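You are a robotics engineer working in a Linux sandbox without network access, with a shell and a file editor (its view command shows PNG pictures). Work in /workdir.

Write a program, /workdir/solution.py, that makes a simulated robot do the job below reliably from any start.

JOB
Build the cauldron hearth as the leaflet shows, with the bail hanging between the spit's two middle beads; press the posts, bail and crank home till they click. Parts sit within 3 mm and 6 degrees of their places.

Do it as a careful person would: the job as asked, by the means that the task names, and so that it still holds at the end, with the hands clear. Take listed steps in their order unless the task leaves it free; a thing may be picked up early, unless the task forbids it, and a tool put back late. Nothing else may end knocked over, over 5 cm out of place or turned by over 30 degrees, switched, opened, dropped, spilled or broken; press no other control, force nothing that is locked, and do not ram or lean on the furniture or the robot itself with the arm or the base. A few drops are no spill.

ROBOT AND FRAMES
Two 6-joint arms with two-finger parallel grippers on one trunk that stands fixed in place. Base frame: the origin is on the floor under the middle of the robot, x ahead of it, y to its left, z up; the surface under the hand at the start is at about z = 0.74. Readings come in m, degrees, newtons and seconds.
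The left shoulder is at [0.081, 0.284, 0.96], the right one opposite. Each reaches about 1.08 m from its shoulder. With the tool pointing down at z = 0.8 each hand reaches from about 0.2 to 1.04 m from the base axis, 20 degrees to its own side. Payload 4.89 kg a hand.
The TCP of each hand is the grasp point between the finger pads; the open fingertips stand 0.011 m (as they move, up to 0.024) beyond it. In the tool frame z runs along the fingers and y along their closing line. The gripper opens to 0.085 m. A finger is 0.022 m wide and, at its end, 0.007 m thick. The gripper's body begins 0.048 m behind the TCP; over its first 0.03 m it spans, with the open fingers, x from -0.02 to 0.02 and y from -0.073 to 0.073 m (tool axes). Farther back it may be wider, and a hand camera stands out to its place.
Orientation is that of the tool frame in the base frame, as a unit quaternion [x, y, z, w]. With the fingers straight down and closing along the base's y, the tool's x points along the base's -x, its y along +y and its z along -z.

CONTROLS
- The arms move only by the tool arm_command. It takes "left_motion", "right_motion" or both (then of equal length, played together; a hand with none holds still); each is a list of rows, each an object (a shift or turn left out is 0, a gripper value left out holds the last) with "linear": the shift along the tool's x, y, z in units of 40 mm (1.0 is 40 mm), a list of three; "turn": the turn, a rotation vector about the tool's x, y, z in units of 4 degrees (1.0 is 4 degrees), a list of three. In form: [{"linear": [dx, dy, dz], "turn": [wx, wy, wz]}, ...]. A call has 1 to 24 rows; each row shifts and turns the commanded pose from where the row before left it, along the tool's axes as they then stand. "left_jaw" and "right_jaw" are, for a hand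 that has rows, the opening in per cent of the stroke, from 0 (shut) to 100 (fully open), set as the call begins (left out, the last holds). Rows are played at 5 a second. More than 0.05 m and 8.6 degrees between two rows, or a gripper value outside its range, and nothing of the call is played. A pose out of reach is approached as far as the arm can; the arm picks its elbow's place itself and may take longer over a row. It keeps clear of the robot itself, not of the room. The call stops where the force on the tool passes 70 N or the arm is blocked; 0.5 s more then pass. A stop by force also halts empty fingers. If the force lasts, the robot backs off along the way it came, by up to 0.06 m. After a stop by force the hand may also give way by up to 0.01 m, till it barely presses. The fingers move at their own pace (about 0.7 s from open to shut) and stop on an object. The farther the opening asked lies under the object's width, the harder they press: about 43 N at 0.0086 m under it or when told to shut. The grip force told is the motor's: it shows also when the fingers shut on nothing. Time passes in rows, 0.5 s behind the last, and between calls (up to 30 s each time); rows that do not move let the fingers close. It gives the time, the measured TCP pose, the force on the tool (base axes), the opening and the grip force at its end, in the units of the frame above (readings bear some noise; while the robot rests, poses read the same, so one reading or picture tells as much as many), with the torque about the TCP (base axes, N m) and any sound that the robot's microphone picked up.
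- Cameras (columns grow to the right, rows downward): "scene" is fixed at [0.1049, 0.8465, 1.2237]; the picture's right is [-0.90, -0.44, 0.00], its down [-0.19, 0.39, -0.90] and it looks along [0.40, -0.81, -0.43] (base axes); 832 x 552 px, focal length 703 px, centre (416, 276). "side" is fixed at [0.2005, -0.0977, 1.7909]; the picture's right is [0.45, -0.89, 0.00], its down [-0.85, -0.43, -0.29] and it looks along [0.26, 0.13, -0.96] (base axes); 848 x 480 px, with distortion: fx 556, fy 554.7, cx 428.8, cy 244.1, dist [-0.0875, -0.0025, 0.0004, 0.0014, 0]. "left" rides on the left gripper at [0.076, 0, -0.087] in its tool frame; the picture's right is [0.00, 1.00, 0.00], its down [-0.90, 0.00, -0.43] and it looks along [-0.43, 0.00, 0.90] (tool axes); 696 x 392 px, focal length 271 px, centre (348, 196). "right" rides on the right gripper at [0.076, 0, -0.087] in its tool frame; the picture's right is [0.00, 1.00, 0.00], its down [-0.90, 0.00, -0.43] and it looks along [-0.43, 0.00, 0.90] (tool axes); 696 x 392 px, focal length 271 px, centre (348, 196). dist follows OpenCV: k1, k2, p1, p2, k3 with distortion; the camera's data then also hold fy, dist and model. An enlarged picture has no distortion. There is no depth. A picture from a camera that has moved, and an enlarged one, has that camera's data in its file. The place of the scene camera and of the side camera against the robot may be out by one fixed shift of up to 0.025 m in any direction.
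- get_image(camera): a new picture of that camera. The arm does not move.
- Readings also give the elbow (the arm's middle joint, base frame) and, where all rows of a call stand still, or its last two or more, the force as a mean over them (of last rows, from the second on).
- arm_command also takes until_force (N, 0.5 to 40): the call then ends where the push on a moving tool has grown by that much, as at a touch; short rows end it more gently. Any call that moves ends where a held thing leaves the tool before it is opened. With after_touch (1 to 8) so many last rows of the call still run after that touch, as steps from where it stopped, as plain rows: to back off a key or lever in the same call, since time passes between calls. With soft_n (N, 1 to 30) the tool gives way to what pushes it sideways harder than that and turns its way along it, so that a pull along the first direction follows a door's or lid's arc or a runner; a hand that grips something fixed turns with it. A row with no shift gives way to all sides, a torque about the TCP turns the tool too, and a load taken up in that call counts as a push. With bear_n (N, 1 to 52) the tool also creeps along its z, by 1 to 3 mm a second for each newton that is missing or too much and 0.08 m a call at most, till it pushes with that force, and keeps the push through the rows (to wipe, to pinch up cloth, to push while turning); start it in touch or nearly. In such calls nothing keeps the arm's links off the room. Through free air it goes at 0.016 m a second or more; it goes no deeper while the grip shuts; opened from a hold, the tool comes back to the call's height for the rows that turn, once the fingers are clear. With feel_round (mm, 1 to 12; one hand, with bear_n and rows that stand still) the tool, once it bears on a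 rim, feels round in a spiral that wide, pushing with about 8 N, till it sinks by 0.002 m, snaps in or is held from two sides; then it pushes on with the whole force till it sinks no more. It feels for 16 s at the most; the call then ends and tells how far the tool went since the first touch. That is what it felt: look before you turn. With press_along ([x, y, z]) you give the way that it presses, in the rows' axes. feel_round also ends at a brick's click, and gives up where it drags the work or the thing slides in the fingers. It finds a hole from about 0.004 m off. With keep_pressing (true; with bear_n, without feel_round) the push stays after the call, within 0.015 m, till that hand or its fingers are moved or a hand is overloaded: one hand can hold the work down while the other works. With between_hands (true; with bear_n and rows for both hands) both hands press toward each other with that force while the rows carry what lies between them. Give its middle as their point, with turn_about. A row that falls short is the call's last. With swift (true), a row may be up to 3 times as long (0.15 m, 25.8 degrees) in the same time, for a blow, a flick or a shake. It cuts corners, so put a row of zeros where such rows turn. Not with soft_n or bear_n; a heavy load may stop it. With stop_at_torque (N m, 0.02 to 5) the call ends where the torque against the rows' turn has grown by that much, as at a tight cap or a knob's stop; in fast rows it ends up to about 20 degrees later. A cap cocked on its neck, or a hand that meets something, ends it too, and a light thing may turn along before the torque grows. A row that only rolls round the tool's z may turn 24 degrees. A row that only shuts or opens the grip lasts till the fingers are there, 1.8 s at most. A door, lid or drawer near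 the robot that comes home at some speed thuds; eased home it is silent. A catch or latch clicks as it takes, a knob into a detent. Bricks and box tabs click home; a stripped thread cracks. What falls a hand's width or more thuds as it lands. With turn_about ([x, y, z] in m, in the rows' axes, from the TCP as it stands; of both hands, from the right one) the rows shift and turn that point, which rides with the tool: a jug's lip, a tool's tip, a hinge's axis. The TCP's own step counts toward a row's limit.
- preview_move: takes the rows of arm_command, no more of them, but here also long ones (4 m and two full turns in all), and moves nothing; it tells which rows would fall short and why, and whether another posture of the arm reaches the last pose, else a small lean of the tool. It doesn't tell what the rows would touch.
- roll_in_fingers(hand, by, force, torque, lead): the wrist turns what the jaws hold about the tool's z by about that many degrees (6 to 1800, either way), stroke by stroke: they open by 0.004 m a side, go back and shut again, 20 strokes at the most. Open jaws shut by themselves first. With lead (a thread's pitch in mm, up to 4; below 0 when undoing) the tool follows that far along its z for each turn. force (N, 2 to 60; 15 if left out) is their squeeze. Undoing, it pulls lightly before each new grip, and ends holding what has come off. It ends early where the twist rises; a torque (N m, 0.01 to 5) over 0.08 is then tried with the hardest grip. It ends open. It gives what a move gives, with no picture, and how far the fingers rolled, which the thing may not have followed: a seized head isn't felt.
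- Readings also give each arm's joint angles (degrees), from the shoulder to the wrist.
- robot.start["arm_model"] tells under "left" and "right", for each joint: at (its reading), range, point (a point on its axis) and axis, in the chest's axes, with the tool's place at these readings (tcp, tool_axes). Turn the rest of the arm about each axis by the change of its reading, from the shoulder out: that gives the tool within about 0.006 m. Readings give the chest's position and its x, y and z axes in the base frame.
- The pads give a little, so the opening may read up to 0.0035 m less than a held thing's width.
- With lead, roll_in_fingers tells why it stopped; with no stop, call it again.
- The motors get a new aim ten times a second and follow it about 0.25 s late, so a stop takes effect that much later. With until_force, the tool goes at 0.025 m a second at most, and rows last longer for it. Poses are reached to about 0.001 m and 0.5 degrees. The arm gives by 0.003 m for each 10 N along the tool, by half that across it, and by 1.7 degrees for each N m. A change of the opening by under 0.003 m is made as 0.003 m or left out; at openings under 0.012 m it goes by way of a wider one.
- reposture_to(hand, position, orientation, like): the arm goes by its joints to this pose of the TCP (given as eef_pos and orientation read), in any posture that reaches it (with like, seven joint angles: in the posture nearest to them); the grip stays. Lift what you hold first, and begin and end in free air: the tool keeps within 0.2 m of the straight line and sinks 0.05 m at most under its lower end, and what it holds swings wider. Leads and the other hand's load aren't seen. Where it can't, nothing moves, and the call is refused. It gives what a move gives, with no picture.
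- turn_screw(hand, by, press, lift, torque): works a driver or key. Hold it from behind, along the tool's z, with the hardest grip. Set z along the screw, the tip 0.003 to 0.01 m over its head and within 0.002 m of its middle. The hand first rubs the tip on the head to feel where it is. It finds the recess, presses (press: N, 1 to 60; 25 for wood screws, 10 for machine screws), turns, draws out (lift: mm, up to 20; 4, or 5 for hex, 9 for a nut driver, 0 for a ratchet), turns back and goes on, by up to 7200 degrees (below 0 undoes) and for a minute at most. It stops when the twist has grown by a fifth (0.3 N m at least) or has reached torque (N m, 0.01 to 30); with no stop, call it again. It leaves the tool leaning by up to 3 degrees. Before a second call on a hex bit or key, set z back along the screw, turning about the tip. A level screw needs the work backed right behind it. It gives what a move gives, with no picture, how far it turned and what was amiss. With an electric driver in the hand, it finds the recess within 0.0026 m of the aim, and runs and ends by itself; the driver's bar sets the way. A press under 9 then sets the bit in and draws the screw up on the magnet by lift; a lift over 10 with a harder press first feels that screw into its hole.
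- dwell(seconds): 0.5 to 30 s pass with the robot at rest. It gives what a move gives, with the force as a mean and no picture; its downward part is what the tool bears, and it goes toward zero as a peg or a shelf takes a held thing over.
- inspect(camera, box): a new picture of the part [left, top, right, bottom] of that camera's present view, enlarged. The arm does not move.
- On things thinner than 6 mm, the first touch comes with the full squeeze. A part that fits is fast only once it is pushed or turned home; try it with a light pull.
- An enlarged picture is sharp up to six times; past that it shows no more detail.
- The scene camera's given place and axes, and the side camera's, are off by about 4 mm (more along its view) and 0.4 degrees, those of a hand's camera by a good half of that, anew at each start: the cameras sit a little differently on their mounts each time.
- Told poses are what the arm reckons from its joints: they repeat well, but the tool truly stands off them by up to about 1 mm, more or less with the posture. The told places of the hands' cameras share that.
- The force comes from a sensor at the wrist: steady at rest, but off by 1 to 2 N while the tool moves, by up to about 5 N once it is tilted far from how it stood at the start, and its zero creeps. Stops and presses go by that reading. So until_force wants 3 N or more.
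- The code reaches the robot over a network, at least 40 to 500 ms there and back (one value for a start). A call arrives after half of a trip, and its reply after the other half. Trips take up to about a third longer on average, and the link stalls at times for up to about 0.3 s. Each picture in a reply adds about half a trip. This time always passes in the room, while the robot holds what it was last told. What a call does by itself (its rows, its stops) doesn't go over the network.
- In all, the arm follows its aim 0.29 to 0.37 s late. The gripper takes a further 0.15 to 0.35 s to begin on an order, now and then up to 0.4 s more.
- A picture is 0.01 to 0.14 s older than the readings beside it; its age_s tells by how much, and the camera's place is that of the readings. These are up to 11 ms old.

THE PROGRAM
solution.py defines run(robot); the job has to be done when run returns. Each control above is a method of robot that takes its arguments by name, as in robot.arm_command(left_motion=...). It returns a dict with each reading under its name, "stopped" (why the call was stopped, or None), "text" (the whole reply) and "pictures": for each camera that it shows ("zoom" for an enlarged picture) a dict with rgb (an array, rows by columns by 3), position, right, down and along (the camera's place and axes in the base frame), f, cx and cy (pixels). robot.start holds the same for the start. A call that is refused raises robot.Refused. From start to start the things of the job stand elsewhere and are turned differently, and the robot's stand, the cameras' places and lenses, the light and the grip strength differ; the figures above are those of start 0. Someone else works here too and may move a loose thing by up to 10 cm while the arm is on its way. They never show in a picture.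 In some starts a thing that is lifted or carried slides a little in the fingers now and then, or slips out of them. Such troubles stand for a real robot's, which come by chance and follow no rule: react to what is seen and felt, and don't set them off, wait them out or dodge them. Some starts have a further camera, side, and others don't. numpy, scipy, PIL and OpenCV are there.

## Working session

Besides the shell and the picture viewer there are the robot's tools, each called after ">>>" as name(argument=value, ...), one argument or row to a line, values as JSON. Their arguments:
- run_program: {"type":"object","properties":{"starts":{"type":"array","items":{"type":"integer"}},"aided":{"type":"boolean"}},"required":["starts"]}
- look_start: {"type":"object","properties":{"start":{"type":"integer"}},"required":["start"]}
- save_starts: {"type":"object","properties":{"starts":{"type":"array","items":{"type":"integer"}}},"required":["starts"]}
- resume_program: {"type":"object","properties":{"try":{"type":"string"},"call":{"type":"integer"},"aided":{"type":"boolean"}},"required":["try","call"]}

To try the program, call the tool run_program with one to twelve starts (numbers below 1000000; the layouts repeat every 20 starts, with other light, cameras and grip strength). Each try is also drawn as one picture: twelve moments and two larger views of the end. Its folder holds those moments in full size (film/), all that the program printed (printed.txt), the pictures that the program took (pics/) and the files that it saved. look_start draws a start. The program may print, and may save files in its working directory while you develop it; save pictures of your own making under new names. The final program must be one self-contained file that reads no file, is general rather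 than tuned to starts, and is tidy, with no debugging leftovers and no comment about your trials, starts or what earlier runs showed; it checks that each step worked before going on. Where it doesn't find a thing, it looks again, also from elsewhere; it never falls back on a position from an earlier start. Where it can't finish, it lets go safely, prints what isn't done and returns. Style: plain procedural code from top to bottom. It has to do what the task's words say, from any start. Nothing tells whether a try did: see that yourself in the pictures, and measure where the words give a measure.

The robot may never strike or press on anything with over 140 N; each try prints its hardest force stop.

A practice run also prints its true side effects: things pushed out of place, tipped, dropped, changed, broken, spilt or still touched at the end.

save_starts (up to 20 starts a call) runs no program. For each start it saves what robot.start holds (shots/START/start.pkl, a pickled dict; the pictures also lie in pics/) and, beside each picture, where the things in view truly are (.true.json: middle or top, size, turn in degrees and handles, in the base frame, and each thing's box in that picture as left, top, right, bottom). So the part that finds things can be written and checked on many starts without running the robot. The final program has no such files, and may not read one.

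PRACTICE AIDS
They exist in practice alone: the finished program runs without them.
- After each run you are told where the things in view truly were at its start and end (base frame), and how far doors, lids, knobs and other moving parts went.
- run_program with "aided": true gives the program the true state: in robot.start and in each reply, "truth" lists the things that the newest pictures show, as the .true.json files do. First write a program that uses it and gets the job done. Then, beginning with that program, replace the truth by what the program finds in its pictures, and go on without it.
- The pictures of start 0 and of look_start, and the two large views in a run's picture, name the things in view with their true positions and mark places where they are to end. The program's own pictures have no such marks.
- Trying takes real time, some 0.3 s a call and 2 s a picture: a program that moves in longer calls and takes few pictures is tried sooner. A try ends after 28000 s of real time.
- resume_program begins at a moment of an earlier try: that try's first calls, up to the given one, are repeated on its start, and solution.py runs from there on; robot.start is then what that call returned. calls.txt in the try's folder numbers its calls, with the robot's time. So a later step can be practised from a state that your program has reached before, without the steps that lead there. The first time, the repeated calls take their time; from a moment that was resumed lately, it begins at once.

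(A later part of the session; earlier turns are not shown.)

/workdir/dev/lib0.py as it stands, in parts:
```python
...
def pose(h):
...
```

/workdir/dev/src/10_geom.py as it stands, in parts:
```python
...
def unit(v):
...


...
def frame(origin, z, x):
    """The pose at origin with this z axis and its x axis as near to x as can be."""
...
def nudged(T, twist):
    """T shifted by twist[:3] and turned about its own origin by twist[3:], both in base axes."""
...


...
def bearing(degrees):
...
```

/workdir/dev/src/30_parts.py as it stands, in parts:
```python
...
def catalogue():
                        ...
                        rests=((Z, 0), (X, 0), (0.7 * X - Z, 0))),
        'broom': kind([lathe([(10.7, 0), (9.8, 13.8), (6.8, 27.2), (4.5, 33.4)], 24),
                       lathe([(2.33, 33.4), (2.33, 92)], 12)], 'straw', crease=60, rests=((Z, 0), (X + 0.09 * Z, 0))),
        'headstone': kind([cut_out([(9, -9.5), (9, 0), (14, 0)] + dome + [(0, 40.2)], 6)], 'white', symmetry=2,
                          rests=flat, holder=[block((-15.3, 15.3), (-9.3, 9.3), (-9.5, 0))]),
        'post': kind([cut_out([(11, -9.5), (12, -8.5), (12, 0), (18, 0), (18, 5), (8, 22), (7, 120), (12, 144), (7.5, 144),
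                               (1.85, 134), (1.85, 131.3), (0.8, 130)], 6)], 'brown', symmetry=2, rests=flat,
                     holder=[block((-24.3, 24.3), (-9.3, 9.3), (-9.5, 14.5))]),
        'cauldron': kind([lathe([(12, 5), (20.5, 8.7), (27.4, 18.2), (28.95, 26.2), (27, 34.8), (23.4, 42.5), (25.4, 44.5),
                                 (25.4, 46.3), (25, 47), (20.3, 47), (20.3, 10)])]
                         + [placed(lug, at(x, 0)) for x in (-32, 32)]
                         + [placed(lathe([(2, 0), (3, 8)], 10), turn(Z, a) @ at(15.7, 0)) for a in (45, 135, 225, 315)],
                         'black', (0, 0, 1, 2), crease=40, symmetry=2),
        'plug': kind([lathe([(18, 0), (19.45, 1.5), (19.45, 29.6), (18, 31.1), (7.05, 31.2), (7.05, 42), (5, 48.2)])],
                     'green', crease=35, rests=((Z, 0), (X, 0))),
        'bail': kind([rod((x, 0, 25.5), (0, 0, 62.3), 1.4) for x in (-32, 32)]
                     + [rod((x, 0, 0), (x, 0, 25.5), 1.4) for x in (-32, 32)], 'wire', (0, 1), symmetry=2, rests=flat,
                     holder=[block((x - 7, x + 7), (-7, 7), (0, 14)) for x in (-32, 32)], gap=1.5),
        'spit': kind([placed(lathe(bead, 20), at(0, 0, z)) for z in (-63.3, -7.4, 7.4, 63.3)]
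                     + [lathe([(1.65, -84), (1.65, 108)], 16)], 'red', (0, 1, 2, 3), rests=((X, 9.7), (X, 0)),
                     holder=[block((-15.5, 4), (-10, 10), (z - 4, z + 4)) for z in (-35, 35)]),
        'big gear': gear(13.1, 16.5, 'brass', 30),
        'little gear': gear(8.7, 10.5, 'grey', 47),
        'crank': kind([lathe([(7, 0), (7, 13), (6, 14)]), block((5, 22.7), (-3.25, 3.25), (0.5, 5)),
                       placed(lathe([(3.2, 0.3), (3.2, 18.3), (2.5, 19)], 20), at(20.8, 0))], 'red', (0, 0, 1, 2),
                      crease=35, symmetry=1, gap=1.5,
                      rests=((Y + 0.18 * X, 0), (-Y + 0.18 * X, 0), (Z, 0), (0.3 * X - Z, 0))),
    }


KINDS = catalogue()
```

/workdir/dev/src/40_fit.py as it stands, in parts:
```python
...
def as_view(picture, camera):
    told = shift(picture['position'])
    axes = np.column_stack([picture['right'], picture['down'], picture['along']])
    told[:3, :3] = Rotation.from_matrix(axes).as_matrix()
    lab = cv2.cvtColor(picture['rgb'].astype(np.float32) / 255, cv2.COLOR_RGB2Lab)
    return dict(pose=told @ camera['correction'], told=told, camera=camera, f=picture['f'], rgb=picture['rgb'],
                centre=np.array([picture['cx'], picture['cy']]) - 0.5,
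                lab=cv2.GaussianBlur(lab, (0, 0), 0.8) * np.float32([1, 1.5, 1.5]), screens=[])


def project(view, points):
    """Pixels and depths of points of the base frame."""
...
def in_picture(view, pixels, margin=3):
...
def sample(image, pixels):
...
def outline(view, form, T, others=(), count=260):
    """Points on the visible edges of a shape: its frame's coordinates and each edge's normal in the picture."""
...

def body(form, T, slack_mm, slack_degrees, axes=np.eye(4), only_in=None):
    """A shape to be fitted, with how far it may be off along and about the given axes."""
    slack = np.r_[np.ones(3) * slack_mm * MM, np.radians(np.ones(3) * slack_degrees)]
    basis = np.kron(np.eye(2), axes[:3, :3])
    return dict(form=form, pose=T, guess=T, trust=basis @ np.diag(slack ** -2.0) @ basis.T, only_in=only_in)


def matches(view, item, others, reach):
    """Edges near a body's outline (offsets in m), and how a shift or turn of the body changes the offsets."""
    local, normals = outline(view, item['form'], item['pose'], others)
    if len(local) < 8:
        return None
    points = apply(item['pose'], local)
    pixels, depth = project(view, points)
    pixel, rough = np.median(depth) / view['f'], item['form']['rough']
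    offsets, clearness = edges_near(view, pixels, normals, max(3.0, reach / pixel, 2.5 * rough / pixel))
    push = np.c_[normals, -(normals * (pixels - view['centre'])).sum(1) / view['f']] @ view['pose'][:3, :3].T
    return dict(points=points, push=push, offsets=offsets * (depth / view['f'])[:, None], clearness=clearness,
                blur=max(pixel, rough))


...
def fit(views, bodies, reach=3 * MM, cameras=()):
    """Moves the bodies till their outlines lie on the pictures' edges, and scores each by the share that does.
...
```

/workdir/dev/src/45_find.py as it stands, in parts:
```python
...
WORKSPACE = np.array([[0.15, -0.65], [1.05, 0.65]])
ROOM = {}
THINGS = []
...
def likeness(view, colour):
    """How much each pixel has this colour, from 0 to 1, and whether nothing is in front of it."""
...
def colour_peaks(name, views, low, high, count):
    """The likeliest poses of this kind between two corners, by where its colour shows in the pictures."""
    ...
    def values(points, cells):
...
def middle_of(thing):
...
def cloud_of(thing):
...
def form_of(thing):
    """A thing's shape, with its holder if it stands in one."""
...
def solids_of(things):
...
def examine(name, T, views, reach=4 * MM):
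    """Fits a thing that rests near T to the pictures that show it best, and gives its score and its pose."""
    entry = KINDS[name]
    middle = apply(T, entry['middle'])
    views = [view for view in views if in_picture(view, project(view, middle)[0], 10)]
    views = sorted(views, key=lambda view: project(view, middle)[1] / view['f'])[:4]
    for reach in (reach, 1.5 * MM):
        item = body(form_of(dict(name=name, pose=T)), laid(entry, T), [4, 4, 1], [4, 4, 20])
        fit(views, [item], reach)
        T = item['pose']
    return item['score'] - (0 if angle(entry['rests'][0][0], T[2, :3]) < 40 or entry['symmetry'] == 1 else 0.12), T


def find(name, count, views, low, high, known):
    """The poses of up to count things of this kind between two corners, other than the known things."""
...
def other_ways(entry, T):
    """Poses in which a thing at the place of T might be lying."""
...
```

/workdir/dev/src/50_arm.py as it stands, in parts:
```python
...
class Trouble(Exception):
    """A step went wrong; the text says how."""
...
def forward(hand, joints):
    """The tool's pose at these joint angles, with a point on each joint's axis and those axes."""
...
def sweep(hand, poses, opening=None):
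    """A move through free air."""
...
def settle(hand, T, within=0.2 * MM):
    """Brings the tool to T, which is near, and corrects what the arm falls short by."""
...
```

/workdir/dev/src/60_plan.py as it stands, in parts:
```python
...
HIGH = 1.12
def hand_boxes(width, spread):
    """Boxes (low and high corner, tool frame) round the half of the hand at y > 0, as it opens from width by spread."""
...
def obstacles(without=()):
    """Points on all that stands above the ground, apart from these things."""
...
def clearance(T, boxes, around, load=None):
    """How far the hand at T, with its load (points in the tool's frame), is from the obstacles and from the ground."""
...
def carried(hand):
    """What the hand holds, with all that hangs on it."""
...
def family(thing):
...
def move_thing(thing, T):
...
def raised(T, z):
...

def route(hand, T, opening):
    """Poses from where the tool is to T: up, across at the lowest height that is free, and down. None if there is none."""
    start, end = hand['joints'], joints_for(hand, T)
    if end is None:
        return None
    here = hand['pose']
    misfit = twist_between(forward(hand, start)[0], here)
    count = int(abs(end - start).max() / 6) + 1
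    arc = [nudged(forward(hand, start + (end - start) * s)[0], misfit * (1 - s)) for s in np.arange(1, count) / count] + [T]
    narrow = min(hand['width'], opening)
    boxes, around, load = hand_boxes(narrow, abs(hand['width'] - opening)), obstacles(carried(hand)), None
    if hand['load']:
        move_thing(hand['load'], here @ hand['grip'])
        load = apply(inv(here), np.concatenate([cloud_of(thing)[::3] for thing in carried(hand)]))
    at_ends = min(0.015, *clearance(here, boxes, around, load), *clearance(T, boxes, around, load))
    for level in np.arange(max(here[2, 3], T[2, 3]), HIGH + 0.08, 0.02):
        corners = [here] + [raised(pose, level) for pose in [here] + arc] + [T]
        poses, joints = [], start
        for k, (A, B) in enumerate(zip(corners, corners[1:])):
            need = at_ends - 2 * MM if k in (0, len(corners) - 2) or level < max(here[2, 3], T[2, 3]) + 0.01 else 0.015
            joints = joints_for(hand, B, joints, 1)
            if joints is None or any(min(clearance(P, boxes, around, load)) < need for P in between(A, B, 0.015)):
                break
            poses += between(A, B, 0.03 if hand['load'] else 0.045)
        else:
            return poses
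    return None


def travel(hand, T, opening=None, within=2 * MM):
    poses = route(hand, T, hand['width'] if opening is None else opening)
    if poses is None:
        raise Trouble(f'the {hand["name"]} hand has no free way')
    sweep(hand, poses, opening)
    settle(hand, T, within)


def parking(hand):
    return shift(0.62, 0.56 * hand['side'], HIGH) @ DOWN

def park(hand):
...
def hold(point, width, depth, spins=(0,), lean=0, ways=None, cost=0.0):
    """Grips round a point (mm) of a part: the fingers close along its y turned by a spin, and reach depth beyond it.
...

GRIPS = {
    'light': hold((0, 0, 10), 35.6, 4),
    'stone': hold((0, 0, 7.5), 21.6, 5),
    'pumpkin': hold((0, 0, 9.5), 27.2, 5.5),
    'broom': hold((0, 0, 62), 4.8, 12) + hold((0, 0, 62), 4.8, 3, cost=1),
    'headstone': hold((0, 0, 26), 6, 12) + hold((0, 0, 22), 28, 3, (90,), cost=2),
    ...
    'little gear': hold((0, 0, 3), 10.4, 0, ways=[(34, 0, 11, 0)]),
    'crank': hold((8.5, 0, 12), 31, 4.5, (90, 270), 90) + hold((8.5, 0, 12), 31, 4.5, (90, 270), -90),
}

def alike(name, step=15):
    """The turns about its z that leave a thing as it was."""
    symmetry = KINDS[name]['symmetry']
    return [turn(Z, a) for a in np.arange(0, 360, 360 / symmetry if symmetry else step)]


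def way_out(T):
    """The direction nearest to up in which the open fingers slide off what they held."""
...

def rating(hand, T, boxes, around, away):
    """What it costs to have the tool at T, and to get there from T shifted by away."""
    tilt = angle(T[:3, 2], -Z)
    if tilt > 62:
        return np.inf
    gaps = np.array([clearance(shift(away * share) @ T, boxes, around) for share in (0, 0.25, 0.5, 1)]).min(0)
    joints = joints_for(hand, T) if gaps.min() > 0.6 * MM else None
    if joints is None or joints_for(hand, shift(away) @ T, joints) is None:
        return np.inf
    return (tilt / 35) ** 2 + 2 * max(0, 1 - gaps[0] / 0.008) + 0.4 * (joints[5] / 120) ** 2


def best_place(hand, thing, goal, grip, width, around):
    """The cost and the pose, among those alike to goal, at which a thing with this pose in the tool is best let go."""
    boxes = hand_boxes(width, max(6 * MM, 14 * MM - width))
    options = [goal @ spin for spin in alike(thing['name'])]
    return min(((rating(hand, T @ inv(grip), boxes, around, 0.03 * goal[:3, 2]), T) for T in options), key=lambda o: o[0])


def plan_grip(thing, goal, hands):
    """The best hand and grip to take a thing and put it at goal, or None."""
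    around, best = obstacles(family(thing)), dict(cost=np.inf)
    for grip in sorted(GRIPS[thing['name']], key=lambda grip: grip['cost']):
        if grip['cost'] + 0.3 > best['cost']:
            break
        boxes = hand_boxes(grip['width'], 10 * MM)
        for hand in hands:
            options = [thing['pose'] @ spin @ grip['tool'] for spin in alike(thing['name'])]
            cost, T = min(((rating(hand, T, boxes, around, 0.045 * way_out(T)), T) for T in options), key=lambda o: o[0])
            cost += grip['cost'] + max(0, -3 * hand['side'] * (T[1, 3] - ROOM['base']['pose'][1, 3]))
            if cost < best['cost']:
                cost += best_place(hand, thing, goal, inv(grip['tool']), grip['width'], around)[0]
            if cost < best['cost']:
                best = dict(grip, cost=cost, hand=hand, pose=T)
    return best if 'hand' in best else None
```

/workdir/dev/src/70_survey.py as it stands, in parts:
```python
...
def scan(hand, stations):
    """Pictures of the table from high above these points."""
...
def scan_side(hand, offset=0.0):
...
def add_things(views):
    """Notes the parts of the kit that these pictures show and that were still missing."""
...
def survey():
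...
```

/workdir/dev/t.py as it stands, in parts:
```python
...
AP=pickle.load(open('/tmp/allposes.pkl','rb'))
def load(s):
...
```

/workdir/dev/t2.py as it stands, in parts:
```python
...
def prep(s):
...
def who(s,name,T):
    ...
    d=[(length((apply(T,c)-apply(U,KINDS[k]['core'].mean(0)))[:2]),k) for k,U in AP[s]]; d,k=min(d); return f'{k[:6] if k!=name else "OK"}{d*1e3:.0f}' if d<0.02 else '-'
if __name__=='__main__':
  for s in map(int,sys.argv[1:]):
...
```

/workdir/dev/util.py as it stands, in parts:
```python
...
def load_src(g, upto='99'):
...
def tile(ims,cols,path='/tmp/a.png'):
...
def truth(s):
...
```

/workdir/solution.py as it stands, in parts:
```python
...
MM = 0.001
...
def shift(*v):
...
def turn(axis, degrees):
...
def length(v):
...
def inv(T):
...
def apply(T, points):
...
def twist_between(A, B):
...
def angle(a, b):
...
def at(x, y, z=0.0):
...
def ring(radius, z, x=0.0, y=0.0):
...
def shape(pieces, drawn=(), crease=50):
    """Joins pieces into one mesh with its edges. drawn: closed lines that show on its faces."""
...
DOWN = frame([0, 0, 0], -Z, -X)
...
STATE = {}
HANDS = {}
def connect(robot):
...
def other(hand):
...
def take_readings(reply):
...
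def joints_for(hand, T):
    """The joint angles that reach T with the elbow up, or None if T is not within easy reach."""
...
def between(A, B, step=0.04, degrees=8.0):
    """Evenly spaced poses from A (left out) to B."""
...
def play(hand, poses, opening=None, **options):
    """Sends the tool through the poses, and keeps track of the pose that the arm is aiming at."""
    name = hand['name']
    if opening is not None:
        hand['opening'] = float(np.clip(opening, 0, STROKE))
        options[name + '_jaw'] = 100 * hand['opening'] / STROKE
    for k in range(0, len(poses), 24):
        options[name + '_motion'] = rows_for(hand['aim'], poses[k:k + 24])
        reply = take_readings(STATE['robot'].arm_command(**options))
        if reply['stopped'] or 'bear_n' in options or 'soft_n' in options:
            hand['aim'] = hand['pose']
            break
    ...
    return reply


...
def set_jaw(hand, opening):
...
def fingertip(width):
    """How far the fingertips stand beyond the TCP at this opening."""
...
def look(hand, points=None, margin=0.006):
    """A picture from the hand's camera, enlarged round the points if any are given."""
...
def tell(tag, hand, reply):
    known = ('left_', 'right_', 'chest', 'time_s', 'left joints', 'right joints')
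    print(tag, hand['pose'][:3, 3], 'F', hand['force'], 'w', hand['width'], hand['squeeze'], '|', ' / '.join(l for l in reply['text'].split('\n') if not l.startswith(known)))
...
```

```bash
cd /workdir/dev; python3 - <<'E'
p='/workdir/dev/src/40_fit.py'; s=open(p).read()
a=s.index("def body("); b=s.index("def matches")
s=s[:a]+'''def body(form, T, slack_mm, slack_degrees, axes=None, only_in=None):
    """A shape to be fitted, with how far it may be off along and about the axes of a pose, or else the base frame's."""
    axes = shift(T[:3, 3]) if axes is None else axes
    slack = np.r_[np.ones(3) * slack_mm * MM, np.radians(np.ones(3) * slack_degrees)]
    carry = np.eye(6)
    carry[:3, 3:] = np.cross(np.eye(3), axes[:3, 3] - T[:3, 3]).T
    carry = np.kron(np.eye(2), axes[:3, :3].T) @ carry / slack[:, None]
    return dict(form=form, pose=T, guess=T, trust=carry.T @ carry, only_in=only_in)


'''+s[b:]
open(p,'w').write(s)
p='/workdir/dev/src/45_find.py'; s=open(p).read()
s=s.replace("for reach in (reach, 1.5 * MM):","for reach, tilt in ((reach, 4), (1.5 * MM, 1)):").replace("[4, 4, 1], [4, 4, 20])","[4, 4, 1], [tilt, tilt, 20], shift(middle))")
open(p,'w').write(s)
p='/workdir/dev/src/60_plan.py'; s=open(p).read()
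s=s.replace('''def best_place(hand, thing, goal, grip, width, around):
    """The cost and the pose, among those alike to goal, at which a thing with this pose in the tool is best let go."""
    boxes = hand_boxes(width, max(6 * MM, 14 * MM - width))
    options = [goal @ spin for spin in alike(thing['name'])]
    return min(((rating(hand, T @ inv(grip), boxes, around, 0.03 * goal[:3, 2]), T) for T in options), key=lambda o: o[0])


def plan_grip(thing, goal, hands):
    """The best hand and grip to take a thing and put it at goal, or None."""''','''def loosened(width):
    return max(width + 6 * MM, 14 * MM)


def best_goal(hand, goals, grip, width, around):
    """The cost and the goal at which a thing with this pose in the tool is best let go."""
    boxes = hand_boxes(width, loosened(width) - width)
    return min(((rating(hand, T @ inv(grip), boxes, around, 0.03 * T[:3, 2]), T) for T in goals), key=lambda o: o[0])


def plan_grip(thing, goals, hands):
    """The best hand and grip to take a thing and put it at one of the goals, or None."""''')
s=s.replace("best_place(hand, thing, goal, inv","best_goal(hand, goals, inv")
s=s.replace("    return (tilt / 35) ** 2 + 2 * max(0, 1 - gaps[0] / 0.008) + 0.4 * (joints[5] / 120) ** 2",
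"    rolls = 0.3 * (joints[5] / 120) ** 2 + abs(joints[5] - hand['joints'][5]) / 400\n    return (tilt / 35) ** 2 + 2 * max(0, 1 - gaps[0] / 0.008) + rolls")
s=s.replace("hand_boxes(grip['width'], 10 * MM)","hand_boxes(grip['width'], loosened(grip['width'] + 4 * MM) - grip['width'])")
open(p,'w').write(s)
E
cat > src/80_steps.py <<'E'


# ---------------------------------------------------------------- taking a thing

def beside(things, *excepted):
    return [thing for thing in things if not any(thing is t for t in excepted)]


def screen(views, *excepted):
    """Adds to each view's screens the things that show in it."""
    for view in views:
        shown = [t for t in beside(THINGS, *excepted) if in_picture(view, project(view, cloud_of(t)[::9])[0]).any()]
        view['screens'] += solids_of(shown + [ROOM['leaflet']])
    return views


def two_views(hand, thing):
    """Close pictures of a thing from where the hand is and from a little aside."""
    boxes, around = hand_boxes(hand['width'], 0), obstacles()
    views = [look(hand['name'], cloud_of(thing), 0.012)]
    for up, aside in ((15, 45), (15, -45), (50, 45), (50, -45), (60, 0)):
        T = at(0, 0, up) @ hand['pose'] @ at(0, aside)
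        if joints_for(hand, T) is not None and all(min(clearance(P, boxes, around)) > 0.01 for P in between(hand['pose'], T, 0.015)):
            sweep(hand, between(hand['pose'], T, 0.03))
            return views + [look(hand['name'], cloud_of(thing), 0.012)]
    return views


def refit(thing, views):
    """Fits a loose thing anew to close pictures, trying the other ways that it can lie too. False if it isn't there."""
    name, entry = thing['name'], KINDS[thing['name']]
    trials = [examine(name, thing['pose'], views, 6 * MM)]
    if trials[0][0] < 0.7:
        trials += [examine(name, T, views, 6 * MM) for T in other_ways(entry, trials[0][1])]
    score, T = max(trials, key=lambda trial: trial[0])
    core = apply(T, entry['core'])
    colour = np.mean([sample(likeness(v, entry['colour']), project(v, core)[0][None])[..., 0].mean() for v in views])
    log('refit', name, round(score, 2), round(colour, 2), 'moved', (apply(T, entry['centre']) - apply(thing['pose'], entry['centre'])) / MM, 'tilt', round(angle(T[:3, 2], Z), 1))
    snap('refit_' + name, views, [dict(form=form_of(dict(name=name, pose=T)), pose=T)])
    if score > 0.45 and colour > 0.15:
        move_thing(thing, T)
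    return score > 0.45 and colour > 0.15


def search(thing, hand):
    """Looks for a thing that is not where it was: round that place first, and then all over the table."""
    known = beside(THINGS, *family(thing))
    x, y = middle_of(thing)[:2]
    travel(hand, shift(np.clip(x, 0.36, 0.8), y, HIGH) @ DOWN)
    views = scan(hand, [(np.clip(x + dx, 0.34, 0.85), y + dy) for dx, dy in ((0.06, 0.1), (-0.08, 0), (0.06, -0.1))])
    poses = find(thing['name'], 1, views, (x - 0.16, y - 0.16), (x + 0.16, y + 0.16), known)
    for offset in (0.02, 0.06):
        if not poses:
            for searcher in (hand, other(hand)):
                views += scan_side(searcher, offset)
                park(searcher)
            poses = find(thing['name'], 1, views, *WORKSPACE, known)
    if not poses:
        raise Lost(f'the {thing["name"]} is nowhere to be seen')
    log('search', thing['name'], 'found at', poses[0][:3, 3], 'from', thing['pose'][:3, 3], 'tilt', angle(poses[0][:3, 2], Z))
    move_thing(thing, poses[0])


def over(thing, plan):
    """The pose from which the hand goes straight in to this grip."""
    T = plan['pose']
    tips = apply(T, [0, 0, fingertip(plan['width'])])
    return shift(way_out(T) * max(0.045, cloud_of(thing)[:, 2].max() - tips[2] + 0.025)) @ T


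def take(thing, goals, hands):
    """Grips a thing so that it can be put at one of the goals, and lifts it. Gives the hand that holds it."""
    for _ in range(6):
        plan = plan_grip(thing, goals, hands)
        if plan is None:
            raise Trouble(f'there is no grip for the {thing["name"]}')
        hand = plan['hand']
        park(other(hand))
        travel(hand, over(thing, plan), loosened(plan['width'] + 4 * MM))
        if not refit(thing, screen(two_views(hand, thing), thing)):
            search(thing, hand)
            continue
        plan = plan_grip(thing, goals, [hand])
        if plan is None:
            continue
        T = plan['pose']
        log('grip', thing['name'], hand['name'], 'cost', round(plan['cost'], 2), 'tilt', round(angle(T[:3, 2], -Z)), T[:3, 3])
        travel(hand, over(thing, plan), loosened(plan['width'] + 4 * MM), 0.5 * MM)
        near = shift(8 * MM * way_out(T)) @ T
        if not play(hand, between(hand['pose'], near, 0.005), until_force=8)['stopped']:
            settle(hand, near)
            if not play(hand, between(hand['pose'], T, 0.004), until_force=8)['stopped']:
                set_jaw(hand, 0)
                log('closed', hand['width'], hand['force'], twist_between(T, hand['pose'])[:3] / MM)
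                if abs(hand['width'] - plan['width']) < min(2 * MM, 0.4 * plan['width']):
                    hand.update(load=thing, grip=inv(T) @ thing['pose'], gripping=hand['width'])
                    thing['on'] = None
                    carry(hand, between(hand['pose'], shift(0.035 * Z) @ hand['pose'], 0.008))
                    return hand
                set_jaw(hand, loosened(plan['width'] + 4 * MM))
        log('missed', thing['name'])
        sweep(hand, between(hand['pose'], over(thing, plan), 0.015))
    raise Trouble(f'the {thing["name"]} cannot be gripped')


def carry(hand, poses):
    sweep(hand, poses)
    check_load(hand)


def check_load(hand):
    thing = hand['load']
    move_thing(thing, hand['pose'] @ hand['grip'])
    if hand['width'] < 0.5 * hand['gripping']:
        raise Trouble(f'the {thing["name"]} has slipped out')


# ---------------------------------------------------------------- putting a thing in its place

def measure(hand, host, goal):
    """Finds how the load sits in the fingers and where its host is, as this hand reckons. Gives the host's pose."""
    check_load(hand)
    thing = hand['load']
    points = np.r_[cloud_of(thing), apply(host['pose'] @ goal, MM * np.array(ring(30, 0)))]
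    views = screen([look(hand['name'], points), look('scene', points)], thing, host)
    pads = hand['pose'] @ shift(0, 0, fingertip(hand['width']) - 6 * MM)
    part = body(KINDS[thing['name']]['form'], thing['pose'], [2, 0.4, 2], [2, 6, 3], pads)
    seat = body(KINDS[host['name']]['form'], host['pose'], 1, 0.3)
    fit(views, [part, seat], 4 * MM, [(views[1:], 1.5, 0.02)])
    k = np.array([1e3] * 3 + [57.3] * 3)
    log('measure', thing['name'], np.round(part['scores'], 2), np.round(seat['scores'], 2), 'in hand', np.round(twist_between(hand['grip'], inv(hand['pose']) @ part['pose']) * k, 1), 'host', np.round(twist_between(host['pose'], seat['pose']) * k, 1))
    snap('measure_' + thing['name'], views, [part, seat])
    hand['grip'] = inv(hand['pose']) @ part['pose']
    return seat['pose']


def line_up(hand, host, goal, lead):
    """Brings the load to lead above its goal (a pose in the host's frame). Gives the tool's pose for the goal."""
    travel(hand, host['pose'] @ goal @ shift(0, 0, lead + 0.012) @ inv(hand['grip']), within=0.5 * MM)
    for _ in range(2):
        T = measure(hand, host, goal) @ goal
        settle(hand, T @ shift(0, 0, lead) @ inv(hand['grip']))
    return T @ inv(hand['grip']), T[:3, 2]


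def fit_in(thing, host, goal, lead, force=0):
    goals = [host['pose'] @ goal @ spin for spin in alike(thing['name'])]
    hand = take(thing, goals, list(HANDS.values()))
    goal = inv(host['pose']) @ best_goal(hand, goals, hand['grip'], hand['width'], obstacles(family(thing)))[1]
    T, out = line_up(hand, host, goal, lead * MM)
    left = lambda: np.round(np.r_[(hand['pose'][:3, 3] - T[:3, 3]) / MM], 2)
    reply = play(hand, between(hand['pose'], shift(-3 * MM * out) @ T, 0.003), until_force=6)
    log('in', left(), hand['force'], text(reply))
    for n in ([8] if not force else [15, 30, 50]):
        reply = play(hand, [hand['pose']] * 6, bear_n=n, press_along=list(hand['pose'][:3, :3].T @ -out))
        log('bear', n, left(), hand['force'], text(reply))
        if 'click' in reply['text']:
            break
    set_jaw(hand, loosened(hand['gripping']))
    hand['load'] = None
    thing.update(on=host, pose=host['pose'] @ goal)
    sweep(hand, between(hand['pose'], shift(0.045 * Z) @ hand['pose'], 0.015))
    points = np.r_[cloud_of(thing), apply(host['pose'] @ goal, MM * np.array(ring(30, 0)))]
    views = screen([look(hand['name'], points), look('scene', points)], thing, host)
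    part = body(KINDS[thing['name']]['form'], thing['pose'], 3, 5)
    seat = body(KINDS[host['name']]['form'], host['pose'], 1, 0.3)
    fit(views, [part, seat], 4 * MM, [(views[1:], 1.5, 0.02)])
    log('SITS', thing['name'], np.round(part['scores'], 2), np.round(twist_between(goal, inv(seat['pose']) @ part['pose']) * np.array([1e3] * 3 + [57.3] * 3), 1))
    snap('sits_' + thing['name'], views, [part, seat])


class Lost(Exception):
    pass
E
cat > devlog.py <<'E'

import pickle, time, traceback
np.set_printoptions(precision=3, suppress=True, linewidth=220)
DEV = dict(n=0, t0=time.time(), file=None, time=0)
def log(*a):
    if DEV['file'] is None: DEV['file'] = open('log.txt', 'w')
    print(f'[{DEV["time"]:.0f}s c{DEV.get("calls", 0)}]', *a, file=DEV['file'], flush=True)
def text(reply):
    known = ('left_', 'right_', 'chest', 'time_s', 'left joints', 'right joints')
    return ' / '.join(l for l in reply['text'].split('\n') if not l.startswith(known))
def keep(name, view, **extra):
    pickle.dump(dict(view, lab=None, camera=dict(cast=view['camera'].get('cast'), correction=view['camera']['correction']), **extra), open(name + '.pkl', 'wb'))
    return view
def snap(name, views, bodies):
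    ims = []
    for view in views:
        im = (255 * (view['rgb'][..., ::-1] / 255.) ** 0.75).astype(np.uint8).copy()
        for k, b in enumerate(bodies):
            loc, _ = outline(view, b['form'], b['pose'], [(o['form'], o['pose']) for o in bodies if o is not b], count=300)
            for u, v in project(view, apply(b['pose'], loc))[0]:
                cv2.circle(im, (int(round(u)), int(round(v))), 1, [(255, 0, 0), (255, 0, 255), (0, 160, 0), (255, 255, 0)][k % 4], -1)
        if im.shape[0] != 392: im = cv2.resize(im, None, fx=392 / im.shape[0], fy=392 / im.shape[0], interpolation=cv2.INTER_AREA)
        ims.append(im)
    DEV['n'] += 1
    tag = f'{DEV["n"]:03d}_{name.replace(" ", "")}'
    cv2.imwrite(tag + '.jpg', np.hstack(ims), [cv2.IMWRITE_JPEG_QUALITY, 88])
    if DEV.get('raw'):
        pickle.dump(dict(views=[dict(v, lab=None, camera=dict(cast=v['camera'].get('cast'))) for v in views], poses=[b['pose'] for b in bodies],
                         hands={n: {k: h[k] for k in ('pose', 'width')} for n, h in HANDS.items()}), open(tag + '.pkl', 'wb'))
class Counted:
    def __init__(self, robot): self.r, self.start, self.Refused = robot, robot.start, robot.Refused
    def __getattr__(self, name):
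        def call(**kw):
            reply = getattr(self.r, name)(**kw)
            DEV['calls'] = DEV.get('calls', 0) + 1; DEV['time'] = reply.get('time_s', DEV['time'])
            if reply.get('stopped') and 'changed by as much' not in reply['stopped']: log('   STOP', text(reply))
            elif name == 'arm_command' and ('heard' in reply['text'] or 'sound' in reply['text'] or 'click' in reply['text'] or 'thud' in reply['text']): log('   SOUND', text(reply))
            return reply
        return call
def checkpoint(tag):
    pickle.dump(dict(calls=DEV.get('calls', 0), ROOM=ROOM, THINGS=THINGS, HANDS=HANDS, CAMERAS=CAMERAS), open(f'state_{tag}.pkl', 'wb'))
    log('CHECKPOINT', tag)
def restore(blob, robot):
    import base64, zlib
    s = pickle.loads(zlib.decompress(base64.b64decode(blob)))
    STATE['robot'] = robot
    ROOM.update(s['ROOM']); THINGS.extend(s['THINGS']); HANDS.update(s['HANDS']); CAMERAS.update(s['CAMERAS'])
    for c in CAMERAS.values(): c['first']['rgb'] = np.zeros(c['first']['size'], np.uint8)
    DEV['calls'] = s['calls']
    take_readings(robot.start)
E
cat > e4.py <<'E'
def run(robot):
    DEV['raw'] = True
    connect(Counted(robot))
    try:
        log('scene score', survey())
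        B = ROOM['base']
        log('base', B['pose'][:3, 3], [(n, np.round(twist_between(np.eye(4), c['correction']) * np.array([1e3] * 3 + [57.3] * 3), 2)) for n, c in CAMERAS.items()])
        for t in THINGS: log('  ', t['name'], middle_of(t), round(angle(t['pose'][:3, 2], Z)))
        checkpoint('survey')
        def loose(name):
            return min((t for t in THINGS if t['name'] == name and not t['on']), key=lambda t: length(middle_of(t) - middle_of(B)))
        fit_in(loose('light'), B, at(0, 0, -4), 7)
        for p in PEGS['stone'][:2]: fit_in(loose('stone'), B, at(*p), 10)
        fit_in(loose('headstone'), B, at(48, -72) @ turn(Z, 90), 12)
        fit_in(loose('broom'), B, at(*PEGS['broom'][0]), 10)
        fit_in(loose('pumpkin'), B, at(*PEGS['pumpkin'][0]), 10)
        for y in (72, -72):
            post = max((t for t in THINGS if t['name'] == 'post' and not t['on']), key=lambda t: y * t['pose'][1, 3])
            fit_in(post, B, at(0, y), 12, 1)
        checkpoint('posts')
    except Exception:
        log(traceback.format_exc()); print(traceback.format_exc()[-300:])
E
cat > mk <<'E'
#!/bin/bash
cd /workdir/dev; cat src/*.py devlog.py "$@" > ../solution.py; python3 -c "import ast;ast.parse(open('/workdir/solution.py').read())" && python3 -m pyflakes ../solution.py 2>/dev/null; wc -l ../solution.py
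E
chmod +x mk; ./mk e4.py
```

```text
1402 ../solution.py
```

```bash
cd /workdir/dev; cat > t4.py <<'E'
from t2 import *
class R: pass
def log(*a): pass
import t as tm
KIT2=dict(KIT)
def world(s):
    f=f'/tmp/world{s}.pkl'
    if not os.path.exists(f):
        V,B=prep(s); tm.THINGS.clear(); tm.ROOM.update(holders=[],leaflet=dict(name='leaflet',pose=B@at(132,0,-16))); tm.ROOM['base']['name']='base'; tm.ROOM['mat']['name']='mat'
        add_things(V); pickle.dump((dict(tm.ROOM),list(tm.THINGS)),open(f,'wb'))
    room,things=pickle.load(open(f,'rb')); ROOM.clear(); ROOM.update(room); THINGS[:]=things
    r=R(); r.start=pickle.load(open(f'/workdir/shots/{s}/start.pkl','rb')); connect(r)
    for h in HANDS.values(): put(h,parking(h))
def put(h,T): h['pose']=T; h['joints']=joints_for(h,T)
if __name__=='__main__':
  for s in map(int,sys.argv[1:]):
    world(s); B=ROOM['base']; out=[len(THINGS)]; t0=time.time()
    loose=lambda name: min((t for t in THINGS if t['name']==name and not t['on']),key=lambda t:length(middle_of(t)-middle_of(B)))
    C=loose('cauldron')
    steps=[('light',B,at(0,0,-4))]+[('stone',B,at(*p)) for p in PEGS['stone']]+[('headstone',B,at(48,-72)@turn(Z,90)),('broom',B,at(46,76))]+[('pumpkin',B,at(*p)) for p in PEGS['pumpkin']]+[('post',B,at(0,72)),('post',B,at(0,-72)),('plug',C,at(0,0,10)),('bail',C,at(0,0,29))]
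    ax=frame([0,0,0.13165],-Y,Z)
    steps+=[('spit',B,ax),('big gear',B,ax@at(0,0,76)),('little gear',B,ax@at(0,0,87)),('crank',B,ax@at(0,0,98))]
    for name,host,goal in steps:
        th=loose(name) if name!='post' else max((t for t in THINGS if t['name']=='post' and not t['on']),key=lambda t:goal[1,3]*t['pose'][1,3])
        goals=[host['pose']@goal@sp for sp in alike('spit' if name=='crank' else name)]
        t1=time.time(); p=plan_grip(th,goals,list(HANDS.values()))
        if p is None: out.append(f'NOGRIP {name}'); move_thing(th,goals[0]); th['on']=host; continue
        h=p['hand']; r1=route(h,over(th,p),loosened(p['width']+4*MM))
        put(h,shift(0,0,0.035)@p['pose']); h.update(load=th,grip=inv(p['pose'])@th['pose'],width=p['width'])
        g=best_goal(h,goals,h['grip'],p['width'],obstacles(family(th)))[1]; T=g@at(0,0,22)@inv(h['grip']) if name!='spit' else at(0,0,25)@g@inv(h['grip'])
        r2=route(h,T,p['width'])
        out.append(f"{name[:5]}:{h['name'][0]},{p['cost']:.1f},{angle(p['pose'][:3,2],-Z):.0f}/{angle(T[:3,2],-Z):.0f}°"+('' if r1 else ',NOROUTE1')+(f",h{(max(P[2,3] for P in r2)-h['pose'][2,3])*1e3:.0f}" if r2 else ',NOROUTE2')+(f',{time.time()-t1:.0f}s' if time.time()-t1>5 else ''))
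        put(h,shift(0,0,0.03)@T); h.update(load=None,width=loosened(p['width'])); move_thing(th,g); th['on']=host
        if other(h)['pose'][2,3]<1.1: put(other(h),parking(other(h)))
    print(s,round(time.time()-t0),*out)
E
export OMP_NUM_THREADS=1 OPENBLAS_NUM_THREADS=1; python3 t4.py 0 1 2 3 4 > /tmp/o0 2>&1 & python3 t4.py 5 6 7 8 9 > /tmp/o3 2>&1; wait; cat /tmp/o0 /tmp/o3
```

```text
0 66 19 light:l,1.7,21/0°,h140,10s stone:l,0.8,0/0°,h5 stone:l,0.5,0/0°,h4 stone:l,1.1,0/0°,h86 stone:l,1.3,0/0°,h27 stone:r,1.7,0/0°,h42,8s heads:l,0.5,0/0°,h140 broom:l,0.1,0/0°,h143 pumpk:r,1.9,17/0°,h7,10s pumpk:l,2.0,12/12°,h44,10s post:l,0.2,0/0°,h80 post:r,0.3,0/0°,h40 plug:r,1.9,1/0°,h0,14s bail:r,0.4,1/0°,h55 spit:l,0.7,2/0°,h123 big g:r,4.3,19/56°,h89 littl:r,4.3,16/56°,h90 NOGRIP crank
1 73 19 light:l,1.4,2/0°,h140,7s stone:l,0.1,0/0°,h24 stone:l,1.5,1/0°,h145,6s stone:l,1.1,0/0°,h147 stone:l,3.3,24/24°,NOROUTE1,NOROUTE2,16s stone:l,1.6,12/12°,h103,5s heads:l,0.4,1/0°,h140 broom:l,0.2,0/0°,h143 pumpk:l,1.1,1/0°,h84,6s pumpk:l,1.0,1/0°,h23,6s post:l,0.3,0/0°,h80 post:r,0.2,0/0°,h40 plug:r,1.8,0/0°,h0,15s bail:r,0.4,1/0°,h57 spit:l,0.7,3/0°,h123 big g:r,5.0,34/56°,h87 littl:r,5.1,33/56°,h86 NOGRIP crank
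2 45 19 light:l,1.2,1/0°,h0,7s stone:l,1.0,1/0°,h46 stone:l,1.8,10/24°,h7,7s stone:l,0.3,0/0°,h143 stone:l,0.8,0/0°,h144 stone:l,1.0,0/0°,h109 heads:l,0.5,1/0°,h140 broom:l,0.2,0/0°,h143 pumpk:l,0.3,1/0°,h43 pumpk:l,0.2,1/0°,h30 post:l,0.3,0/0°,h80 post:r,0.3,0/0°,h40 plug:r,1.9,1/0°,h0,15s bail:r,0.4,1/0°,h56 spit:l,0.8,3/0°,h123 big g:r,4.4,23/56°,h89 littl:r,4.9,35/56°,NOROUTE1,h88 NOGRIP crank
3 59 19 light:l,1.3,1/0°,h20,6s stone:l,1.2,12/12°,h23 stone:l,1.2,0/0°,h5 stone:l,0.3,0/0°,h4 stone:l,1.8,32/0°,h148,8s stone:l,1.0,0/0°,h90 heads:l,0.3,1/0°,h140 broom:l,0.2,0/0°,h143 pumpk:l,1.1,0/0°,h84 pumpk:l,1.6,15/12°,h145,10s post:l,0.2,0/0°,h80 post:r,0.1,1/0°,h40 plug:r,1.8,1/0°,h0,15s bail:r,0.6,1/0°,h36 spit:r,0.7,3/0°,h123 big g:r,5.4,23/56°,h88 littl:r,5.2,34/56°,h87 NOGRIP crank
4 40 19 light:l,1.3,1/0°,h140,6s stone:l,0.1,1/0°,h24 stone:l,0.5,1/0°,h124 stone:l,0.4,1/0°,h4 stone:l,0.6,1/0°,h24 stone:l,1.9,5/24°,h148,8s heads:l,0.3,0/0°,h140 broom:l,0.1,0/0°,h143 pumpk:l,0.3,4/0°,h6 pumpk:l,0.1,1/0°,h43 post:l,0.4,0/0°,h80 post:r,0.2,0/0°,h40 plug:r,1.8,1/0°,h0,17s bail:r,0.3,1/0°,h56 spit:l,0.7,2/0°,h122 big g:r,5.1,34/56°,h87 littl:r,5.3,35/56°,h87 crank:r,3.8,8/0°,h110
Traceback (most recent call last):
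  File "/workdir/dev/t4.py", line 24, in <module>
    th=loose(name) if name!='post' else max((t for t in THINGS if t['name']=='post' and not t['on']),key=lambda t:goal[1,3]*t['pose'][1,3])
       ~~~~~^^^^^^
  File "/workdir/dev/t4.py", line 18, in <lambda>
    loose=lambda name: min((t for t in THINGS if t['name']==name and not t['on']),key=lambda t:length(middle_of(t)-middle_of(B)))
                       ~~~^^^^^^^^^^^^^^^^^^^^^^^^^^^^^^^^^^^^^^^^^^^^^^^^^^^^^^^^^^^^^^^^^^^^^^^^^^^^^^^^^^^^^^^^^^^^^^^^^^^^^^^
ValueError: min() iterable argument is empty
```

```bash
cd /workdir/dev; python3 - <<'E'
p='/workdir/dev/src/60_plan.py'; s=open(p).read()
a=s.index("def route("); b=s.index("def travel(")
s=s[:a]+'''def route(hand, T, opening):
    """Poses from where the tool is to T, by the lowest way that is free. None if there is none."""
    start, end, here = hand['joints'], joints_for(hand, T, spare=2), hand['pose']
    if end is None:
        return None
    misfit = twist_between(forward(hand, start)[0], here)
    shares = np.linspace(0, 1, int(max(abs(end - start).max() / 6, length((T - here)[:3, 3]) / 0.025)) + 2)
    arc = [nudged(forward(hand, start + (end - start) * s)[0], misfit * (1 - s)) for s in shares[:-1]] + [T]
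    aside = unit(np.cross((T - here)[:3, 3], Z))
    boxes = hand_boxes(min(hand['width'], opening), abs(hand['width'] - opening))
    around, load = obstacles(carried(hand)), None
    if hand['load']:
        move_thing(hand['load'], here @ hand['grip'])
        load = apply(inv(here), np.concatenate([cloud_of(thing)[::3] for thing in carried(hand)]))
    ends = [(P[:3, 3], min(clearance(P, boxes, around, load))) for P in (here, T)]

    def free(P):
        need = min([0.015] + [gap + 0.2 * length(P[:3, 3] - at_end) for at_end, gap in ends]) - 1.5 * MM
        return min(clearance(P, boxes, around, load)) > need

    for level in np.arange(min(here[2, 3], T[2, 3]), HIGH + 0.08, 0.02):
        for bulge in (0, 0.06, -0.06, 0.12, -0.12) if hand['load'] and length((T - here)[:2, 3]) > 0.05 else (0,):
            corners = [shift(aside * bulge * np.sin(np.pi * s)) @ raised(P, max(P[2, 3], level)) for s, P in zip(shares, arc)]
            legs = [(A, B) for A, B in zip([here] + corners, corners + [T]) if length(twist_between(A, B)) > 1e-5]
            if all(free(P) for A, B in legs[::-1] for P in between(A, B, 0.015)) and reachable(hand, corners):
                return [P for A, B in legs for P in between(A, B, 0.03 if hand['load'] else 0.045)] or [T]
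    return None


def reachable(hand, poses):
    joints = hand['joints']
    for T in poses:
        joints = joints_for(hand, T, joints, 0)
        if joints is None:
            return False
    return True


'''+s[b:]
a=s.index("def rating(")
s=s[:a]+'''def tilt_cost(T):
    tilt = angle(T[:3, 2], -Z)
    return (tilt / 35) ** 2 if tilt < 62 else np.inf


def best_of(hand, options, boxes, around):
    """The cost and the number of the best of these options, each a pose of the tool and the way to get clear of it."""
    best = (np.inf, None)
    for k, (T, away) in enumerate(options):
        if tilt_cost(T) >= best[0]:
            continue
        gap, height = clearance(T, boxes, around)
        cost = tilt_cost(T) + 2 * max(0, 1 - gap / 0.008)
        joints = joints_for(hand, T) if min(gap, height) > 0.6 * MM and cost < best[0] else None
        if joints is not None:
            cost += 0.3 * (joints[5] / 120) ** 2 + abs(joints[5] - hand['joints'][5]) / 400
            if cost < best[0] and joints_for(hand, shift(away) @ T, joints) is not None and all(
                    min(clearance(shift(away * share) @ T, boxes, around)) > 0.6 * MM for share in (0.25, 0.5, 1)):
                best = (cost, k)
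    return best


def loosened(width):
    return max(width + 6 * MM, 14 * MM)


def best_goal(hand, goals, grip, width, around):
    """The cost and the number of the goal at which a thing with this pose in the tool is best let go."""
    options = [(T @ inv(grip), 0.03 * T[:3, 2]) for T in goals]
    return best_of(hand, options, hand_boxes(width, loosened(width) - width), around)


def plan_grip(thing, goals, hands):
    """The best hand and grip to take a thing and put it at one of the goals, or None."""
    around, best, plans = obstacles(family(thing)), dict(cost=np.inf), []
    for grip in GRIPS[thing['name']]:
        poses = [thing['pose'] @ spin @ grip['tool'] for spin in alike(thing['name'])]
        for hand in hands:
            cost = grip['cost'] + max(0, -8 * hand['side'] * (middle_of(thing) - middle_of(ROOM['base']))[1])
            least = cost + min(map(tilt_cost, poses)) + min(tilt_cost(T @ grip['tool']) for T in goals)
            plans.append(dict(grip, cost=cost, least=least, hand=hand, poses=poses))
    for plan in sorted(plans, key=lambda plan: plan['least']):
        if plan['least'] + 1.2 >= best['cost']:
            break
        hand, width = plan['hand'], plan['width']
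        options = [(T, 0.045 * way_out(T)) for T in plan['poses']]
        cost, k = best_of(hand, options, hand_boxes(width, loosened(width + 4 * MM) - width), around)
        cost += plan['cost']
        if cost < best['cost']:
            cost += best_goal(hand, goals, inv(plan['tool']), width, around)[0]
        if cost < best['cost']:
            best = dict(plan, cost=cost, pose=plan['poses'][k])
    return best if 'hand' in best else None
'''
s=s.replace("""hold((8.5, 0, 12), 31, 4.5, (90, 270), 90) + hold((8.5, 0, 12), 31, 4.5, (90, 270), -90),""",
"""[grip for side in (1, -1) for hand in (1, -1) for skew in (10, 22, -2) for grip in hold(
        (20.8 - 12.2 * np.cos(np.radians(skew)), side * -12.2 * -np.sin(np.radians(skew)), 12), 30.6, 2.2,
        (90 * hand - skew * side,), 90 * hand * side, cost=abs(skew - 10) / 12)],""")
open(p,'w').write(s)
p='/workdir/dev/src/80_steps.py'; s=open(p).read()
s=s.replace("@ best_goal(hand, goals, hand['grip'], hand['width'], obstacles(family(thing)))[1]","@ goals[best_goal(hand, goals, hand['grip'], hand['width'], obstacles(family(thing)))[1]]")
open(p,'w').write(s)
E
python3 - <<'E'
import sys; sys.path.insert(0,'/workdir/dev')
from util import *
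load_src(globals())
for g in GRIPS['crank']:
    if g['cost']<0.01:
        T=inv(g['tool']); print(g['tool'][:3,2], apply(T,np.array([[0,0,7],[20.8,0,7]])*MM)/MM-[0,0,fingertip(0.0306)/MM])
import pickle
print([t['name'] for t in pickle.load(open('/tmp/world5.pkl','rb'))[1]])
E
```

```text
[-0.1736 -0.9848 -0.    ] [[ -5.       8.284    1.4119]
 [ -5.     -12.2     -2.2   ]]
[-0.1736 -0.9848 -0.    ] [[ 5.     -8.284   1.4119]
 [ 5.     12.2    -2.2   ]]
[-0.1736  0.9848 -0.    ] [[  5.       8.284    1.4119]
 [  5.     -12.2     -2.2   ]]
[-0.1736  0.9848 -0.    ] [[-5.     -8.284   1.4119]
 [-5.     12.2    -2.2   ]]
['light', 'pumpkin', 'pumpkin', 'plug', 'cauldron', 'spit', 'broom', 'post', 'post', 'bail', 'big gear', 'crank', 'headstone', 'stone', 'stone', 'stone', 'stone', 'stone']
```

```bash
cd /workdir/dev; python3 - <<'E'
p='/workdir/dev/src/60_plan.py'; s=open(p).read()
a=s.index("    'crank': [grip"); b=s.index("}\n\n\ndef alike")
s=s[:a]+"    'crank': [grip for side in (1, -1) for skew in (10, 22, -2) for grip in across_crank(side, skew)],\n"+s[b:]
s=s.replace("GRIPS = {",'''def across_crank(side, skew):
    """Grips on the hub and the handle of a crank that lies on this side, its arm sloping down by skew degrees."""
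    point = np.array([20.8, 0, 12]) - 12.1 * bearing(side * skew)
    return sum((hold(point, 30.6, 2.2, (side * (90 + skew) + spin,), lean, cost=abs(skew - 10) / 12)
                for spin, lean in ((0, 90), (180, -90))), [])


GRIPS = {''')
open(p,'w').write(s)
p='/workdir/dev/src/30_parts.py'; s=open(p).read()
s=s.replace("rests=((Y + 0.18 * X, 0), (-Y + 0.18 * X, 0), (Z, 0), (0.3 * X - Z, 0))","rests=((Y - 0.186 * X, 0), (-Y - 0.186 * X, 0), (Z, 0), (0.2 * X - Z, 0))")
open(p,'w').write(s)
E
cat > t3.py <<'E'
from t2 import *
V,B=prep(5); name='little gear'
print([t for t in truth(5) if 'little' in t['name']])
P=colour_peaks(name,V,*WORKSPACE,9)
print(' '.join(f'{sc*100:.0f}|{examine(name,T,V)[0]*100:.0f}:{who(5,name,T)}/{angle(T[:3,2],Z):.0f}' for sc,T in P))
ims=[]
for s in (5,0,2,6,8):
  V,B=prep(s); T=[T for k,T in AP[s] if k==name][0]
  for v in V:
    uv,z=project(v,apply(T,KINDS[name]['middle']))
    if in_picture(v,uv,30):
        u,w=uv.astype(int); L=likeness(v,KINDS[name]['colour'])[...,0]
        a=v['rgb'][w-30:w+30,u-30:u+30,::-1]; b=np.repeat((L[w-30:w+30,u-30:u+30,None]*255).astype(np.uint8),3,2)
        ims.append(cv2.resize(np.vstack([a,b]),None,fx=2,fy=2))
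tile(ims,11)
E
python3 t3.py
```

```text
[{'name': 'little spit gear', 'centre': [0.343, -0.163, 0.751], 'size': [0.025, 0.024, 0.01], 'yaw': -134.0, 'tilt': 0, 'foot_top_z': [0.746, 0.756], 'box': [335, 366, 358, 382]}]
79|22:stone1/133 78|23:stone1/133 77|27:stone1/133 76|19:stone0/180 76|24:stone0/180 74|23:stone2/133 72|30:stone3/133 71|18:stone1/180 69|24:stone1/180 62|31:stone2/180 60|27:stone0/0 53|26:stone4/0 53|27:stone5/0 52|31:stone4/0 51|35:stone6/0 23|-12:-/133 20|-12:-/180 20|-12:-/133 20|46:OK2/133 19|0:-/0 18|54:OK5/0 17|-1:-/133 17|42:OK3/180 12|0:-/0
```

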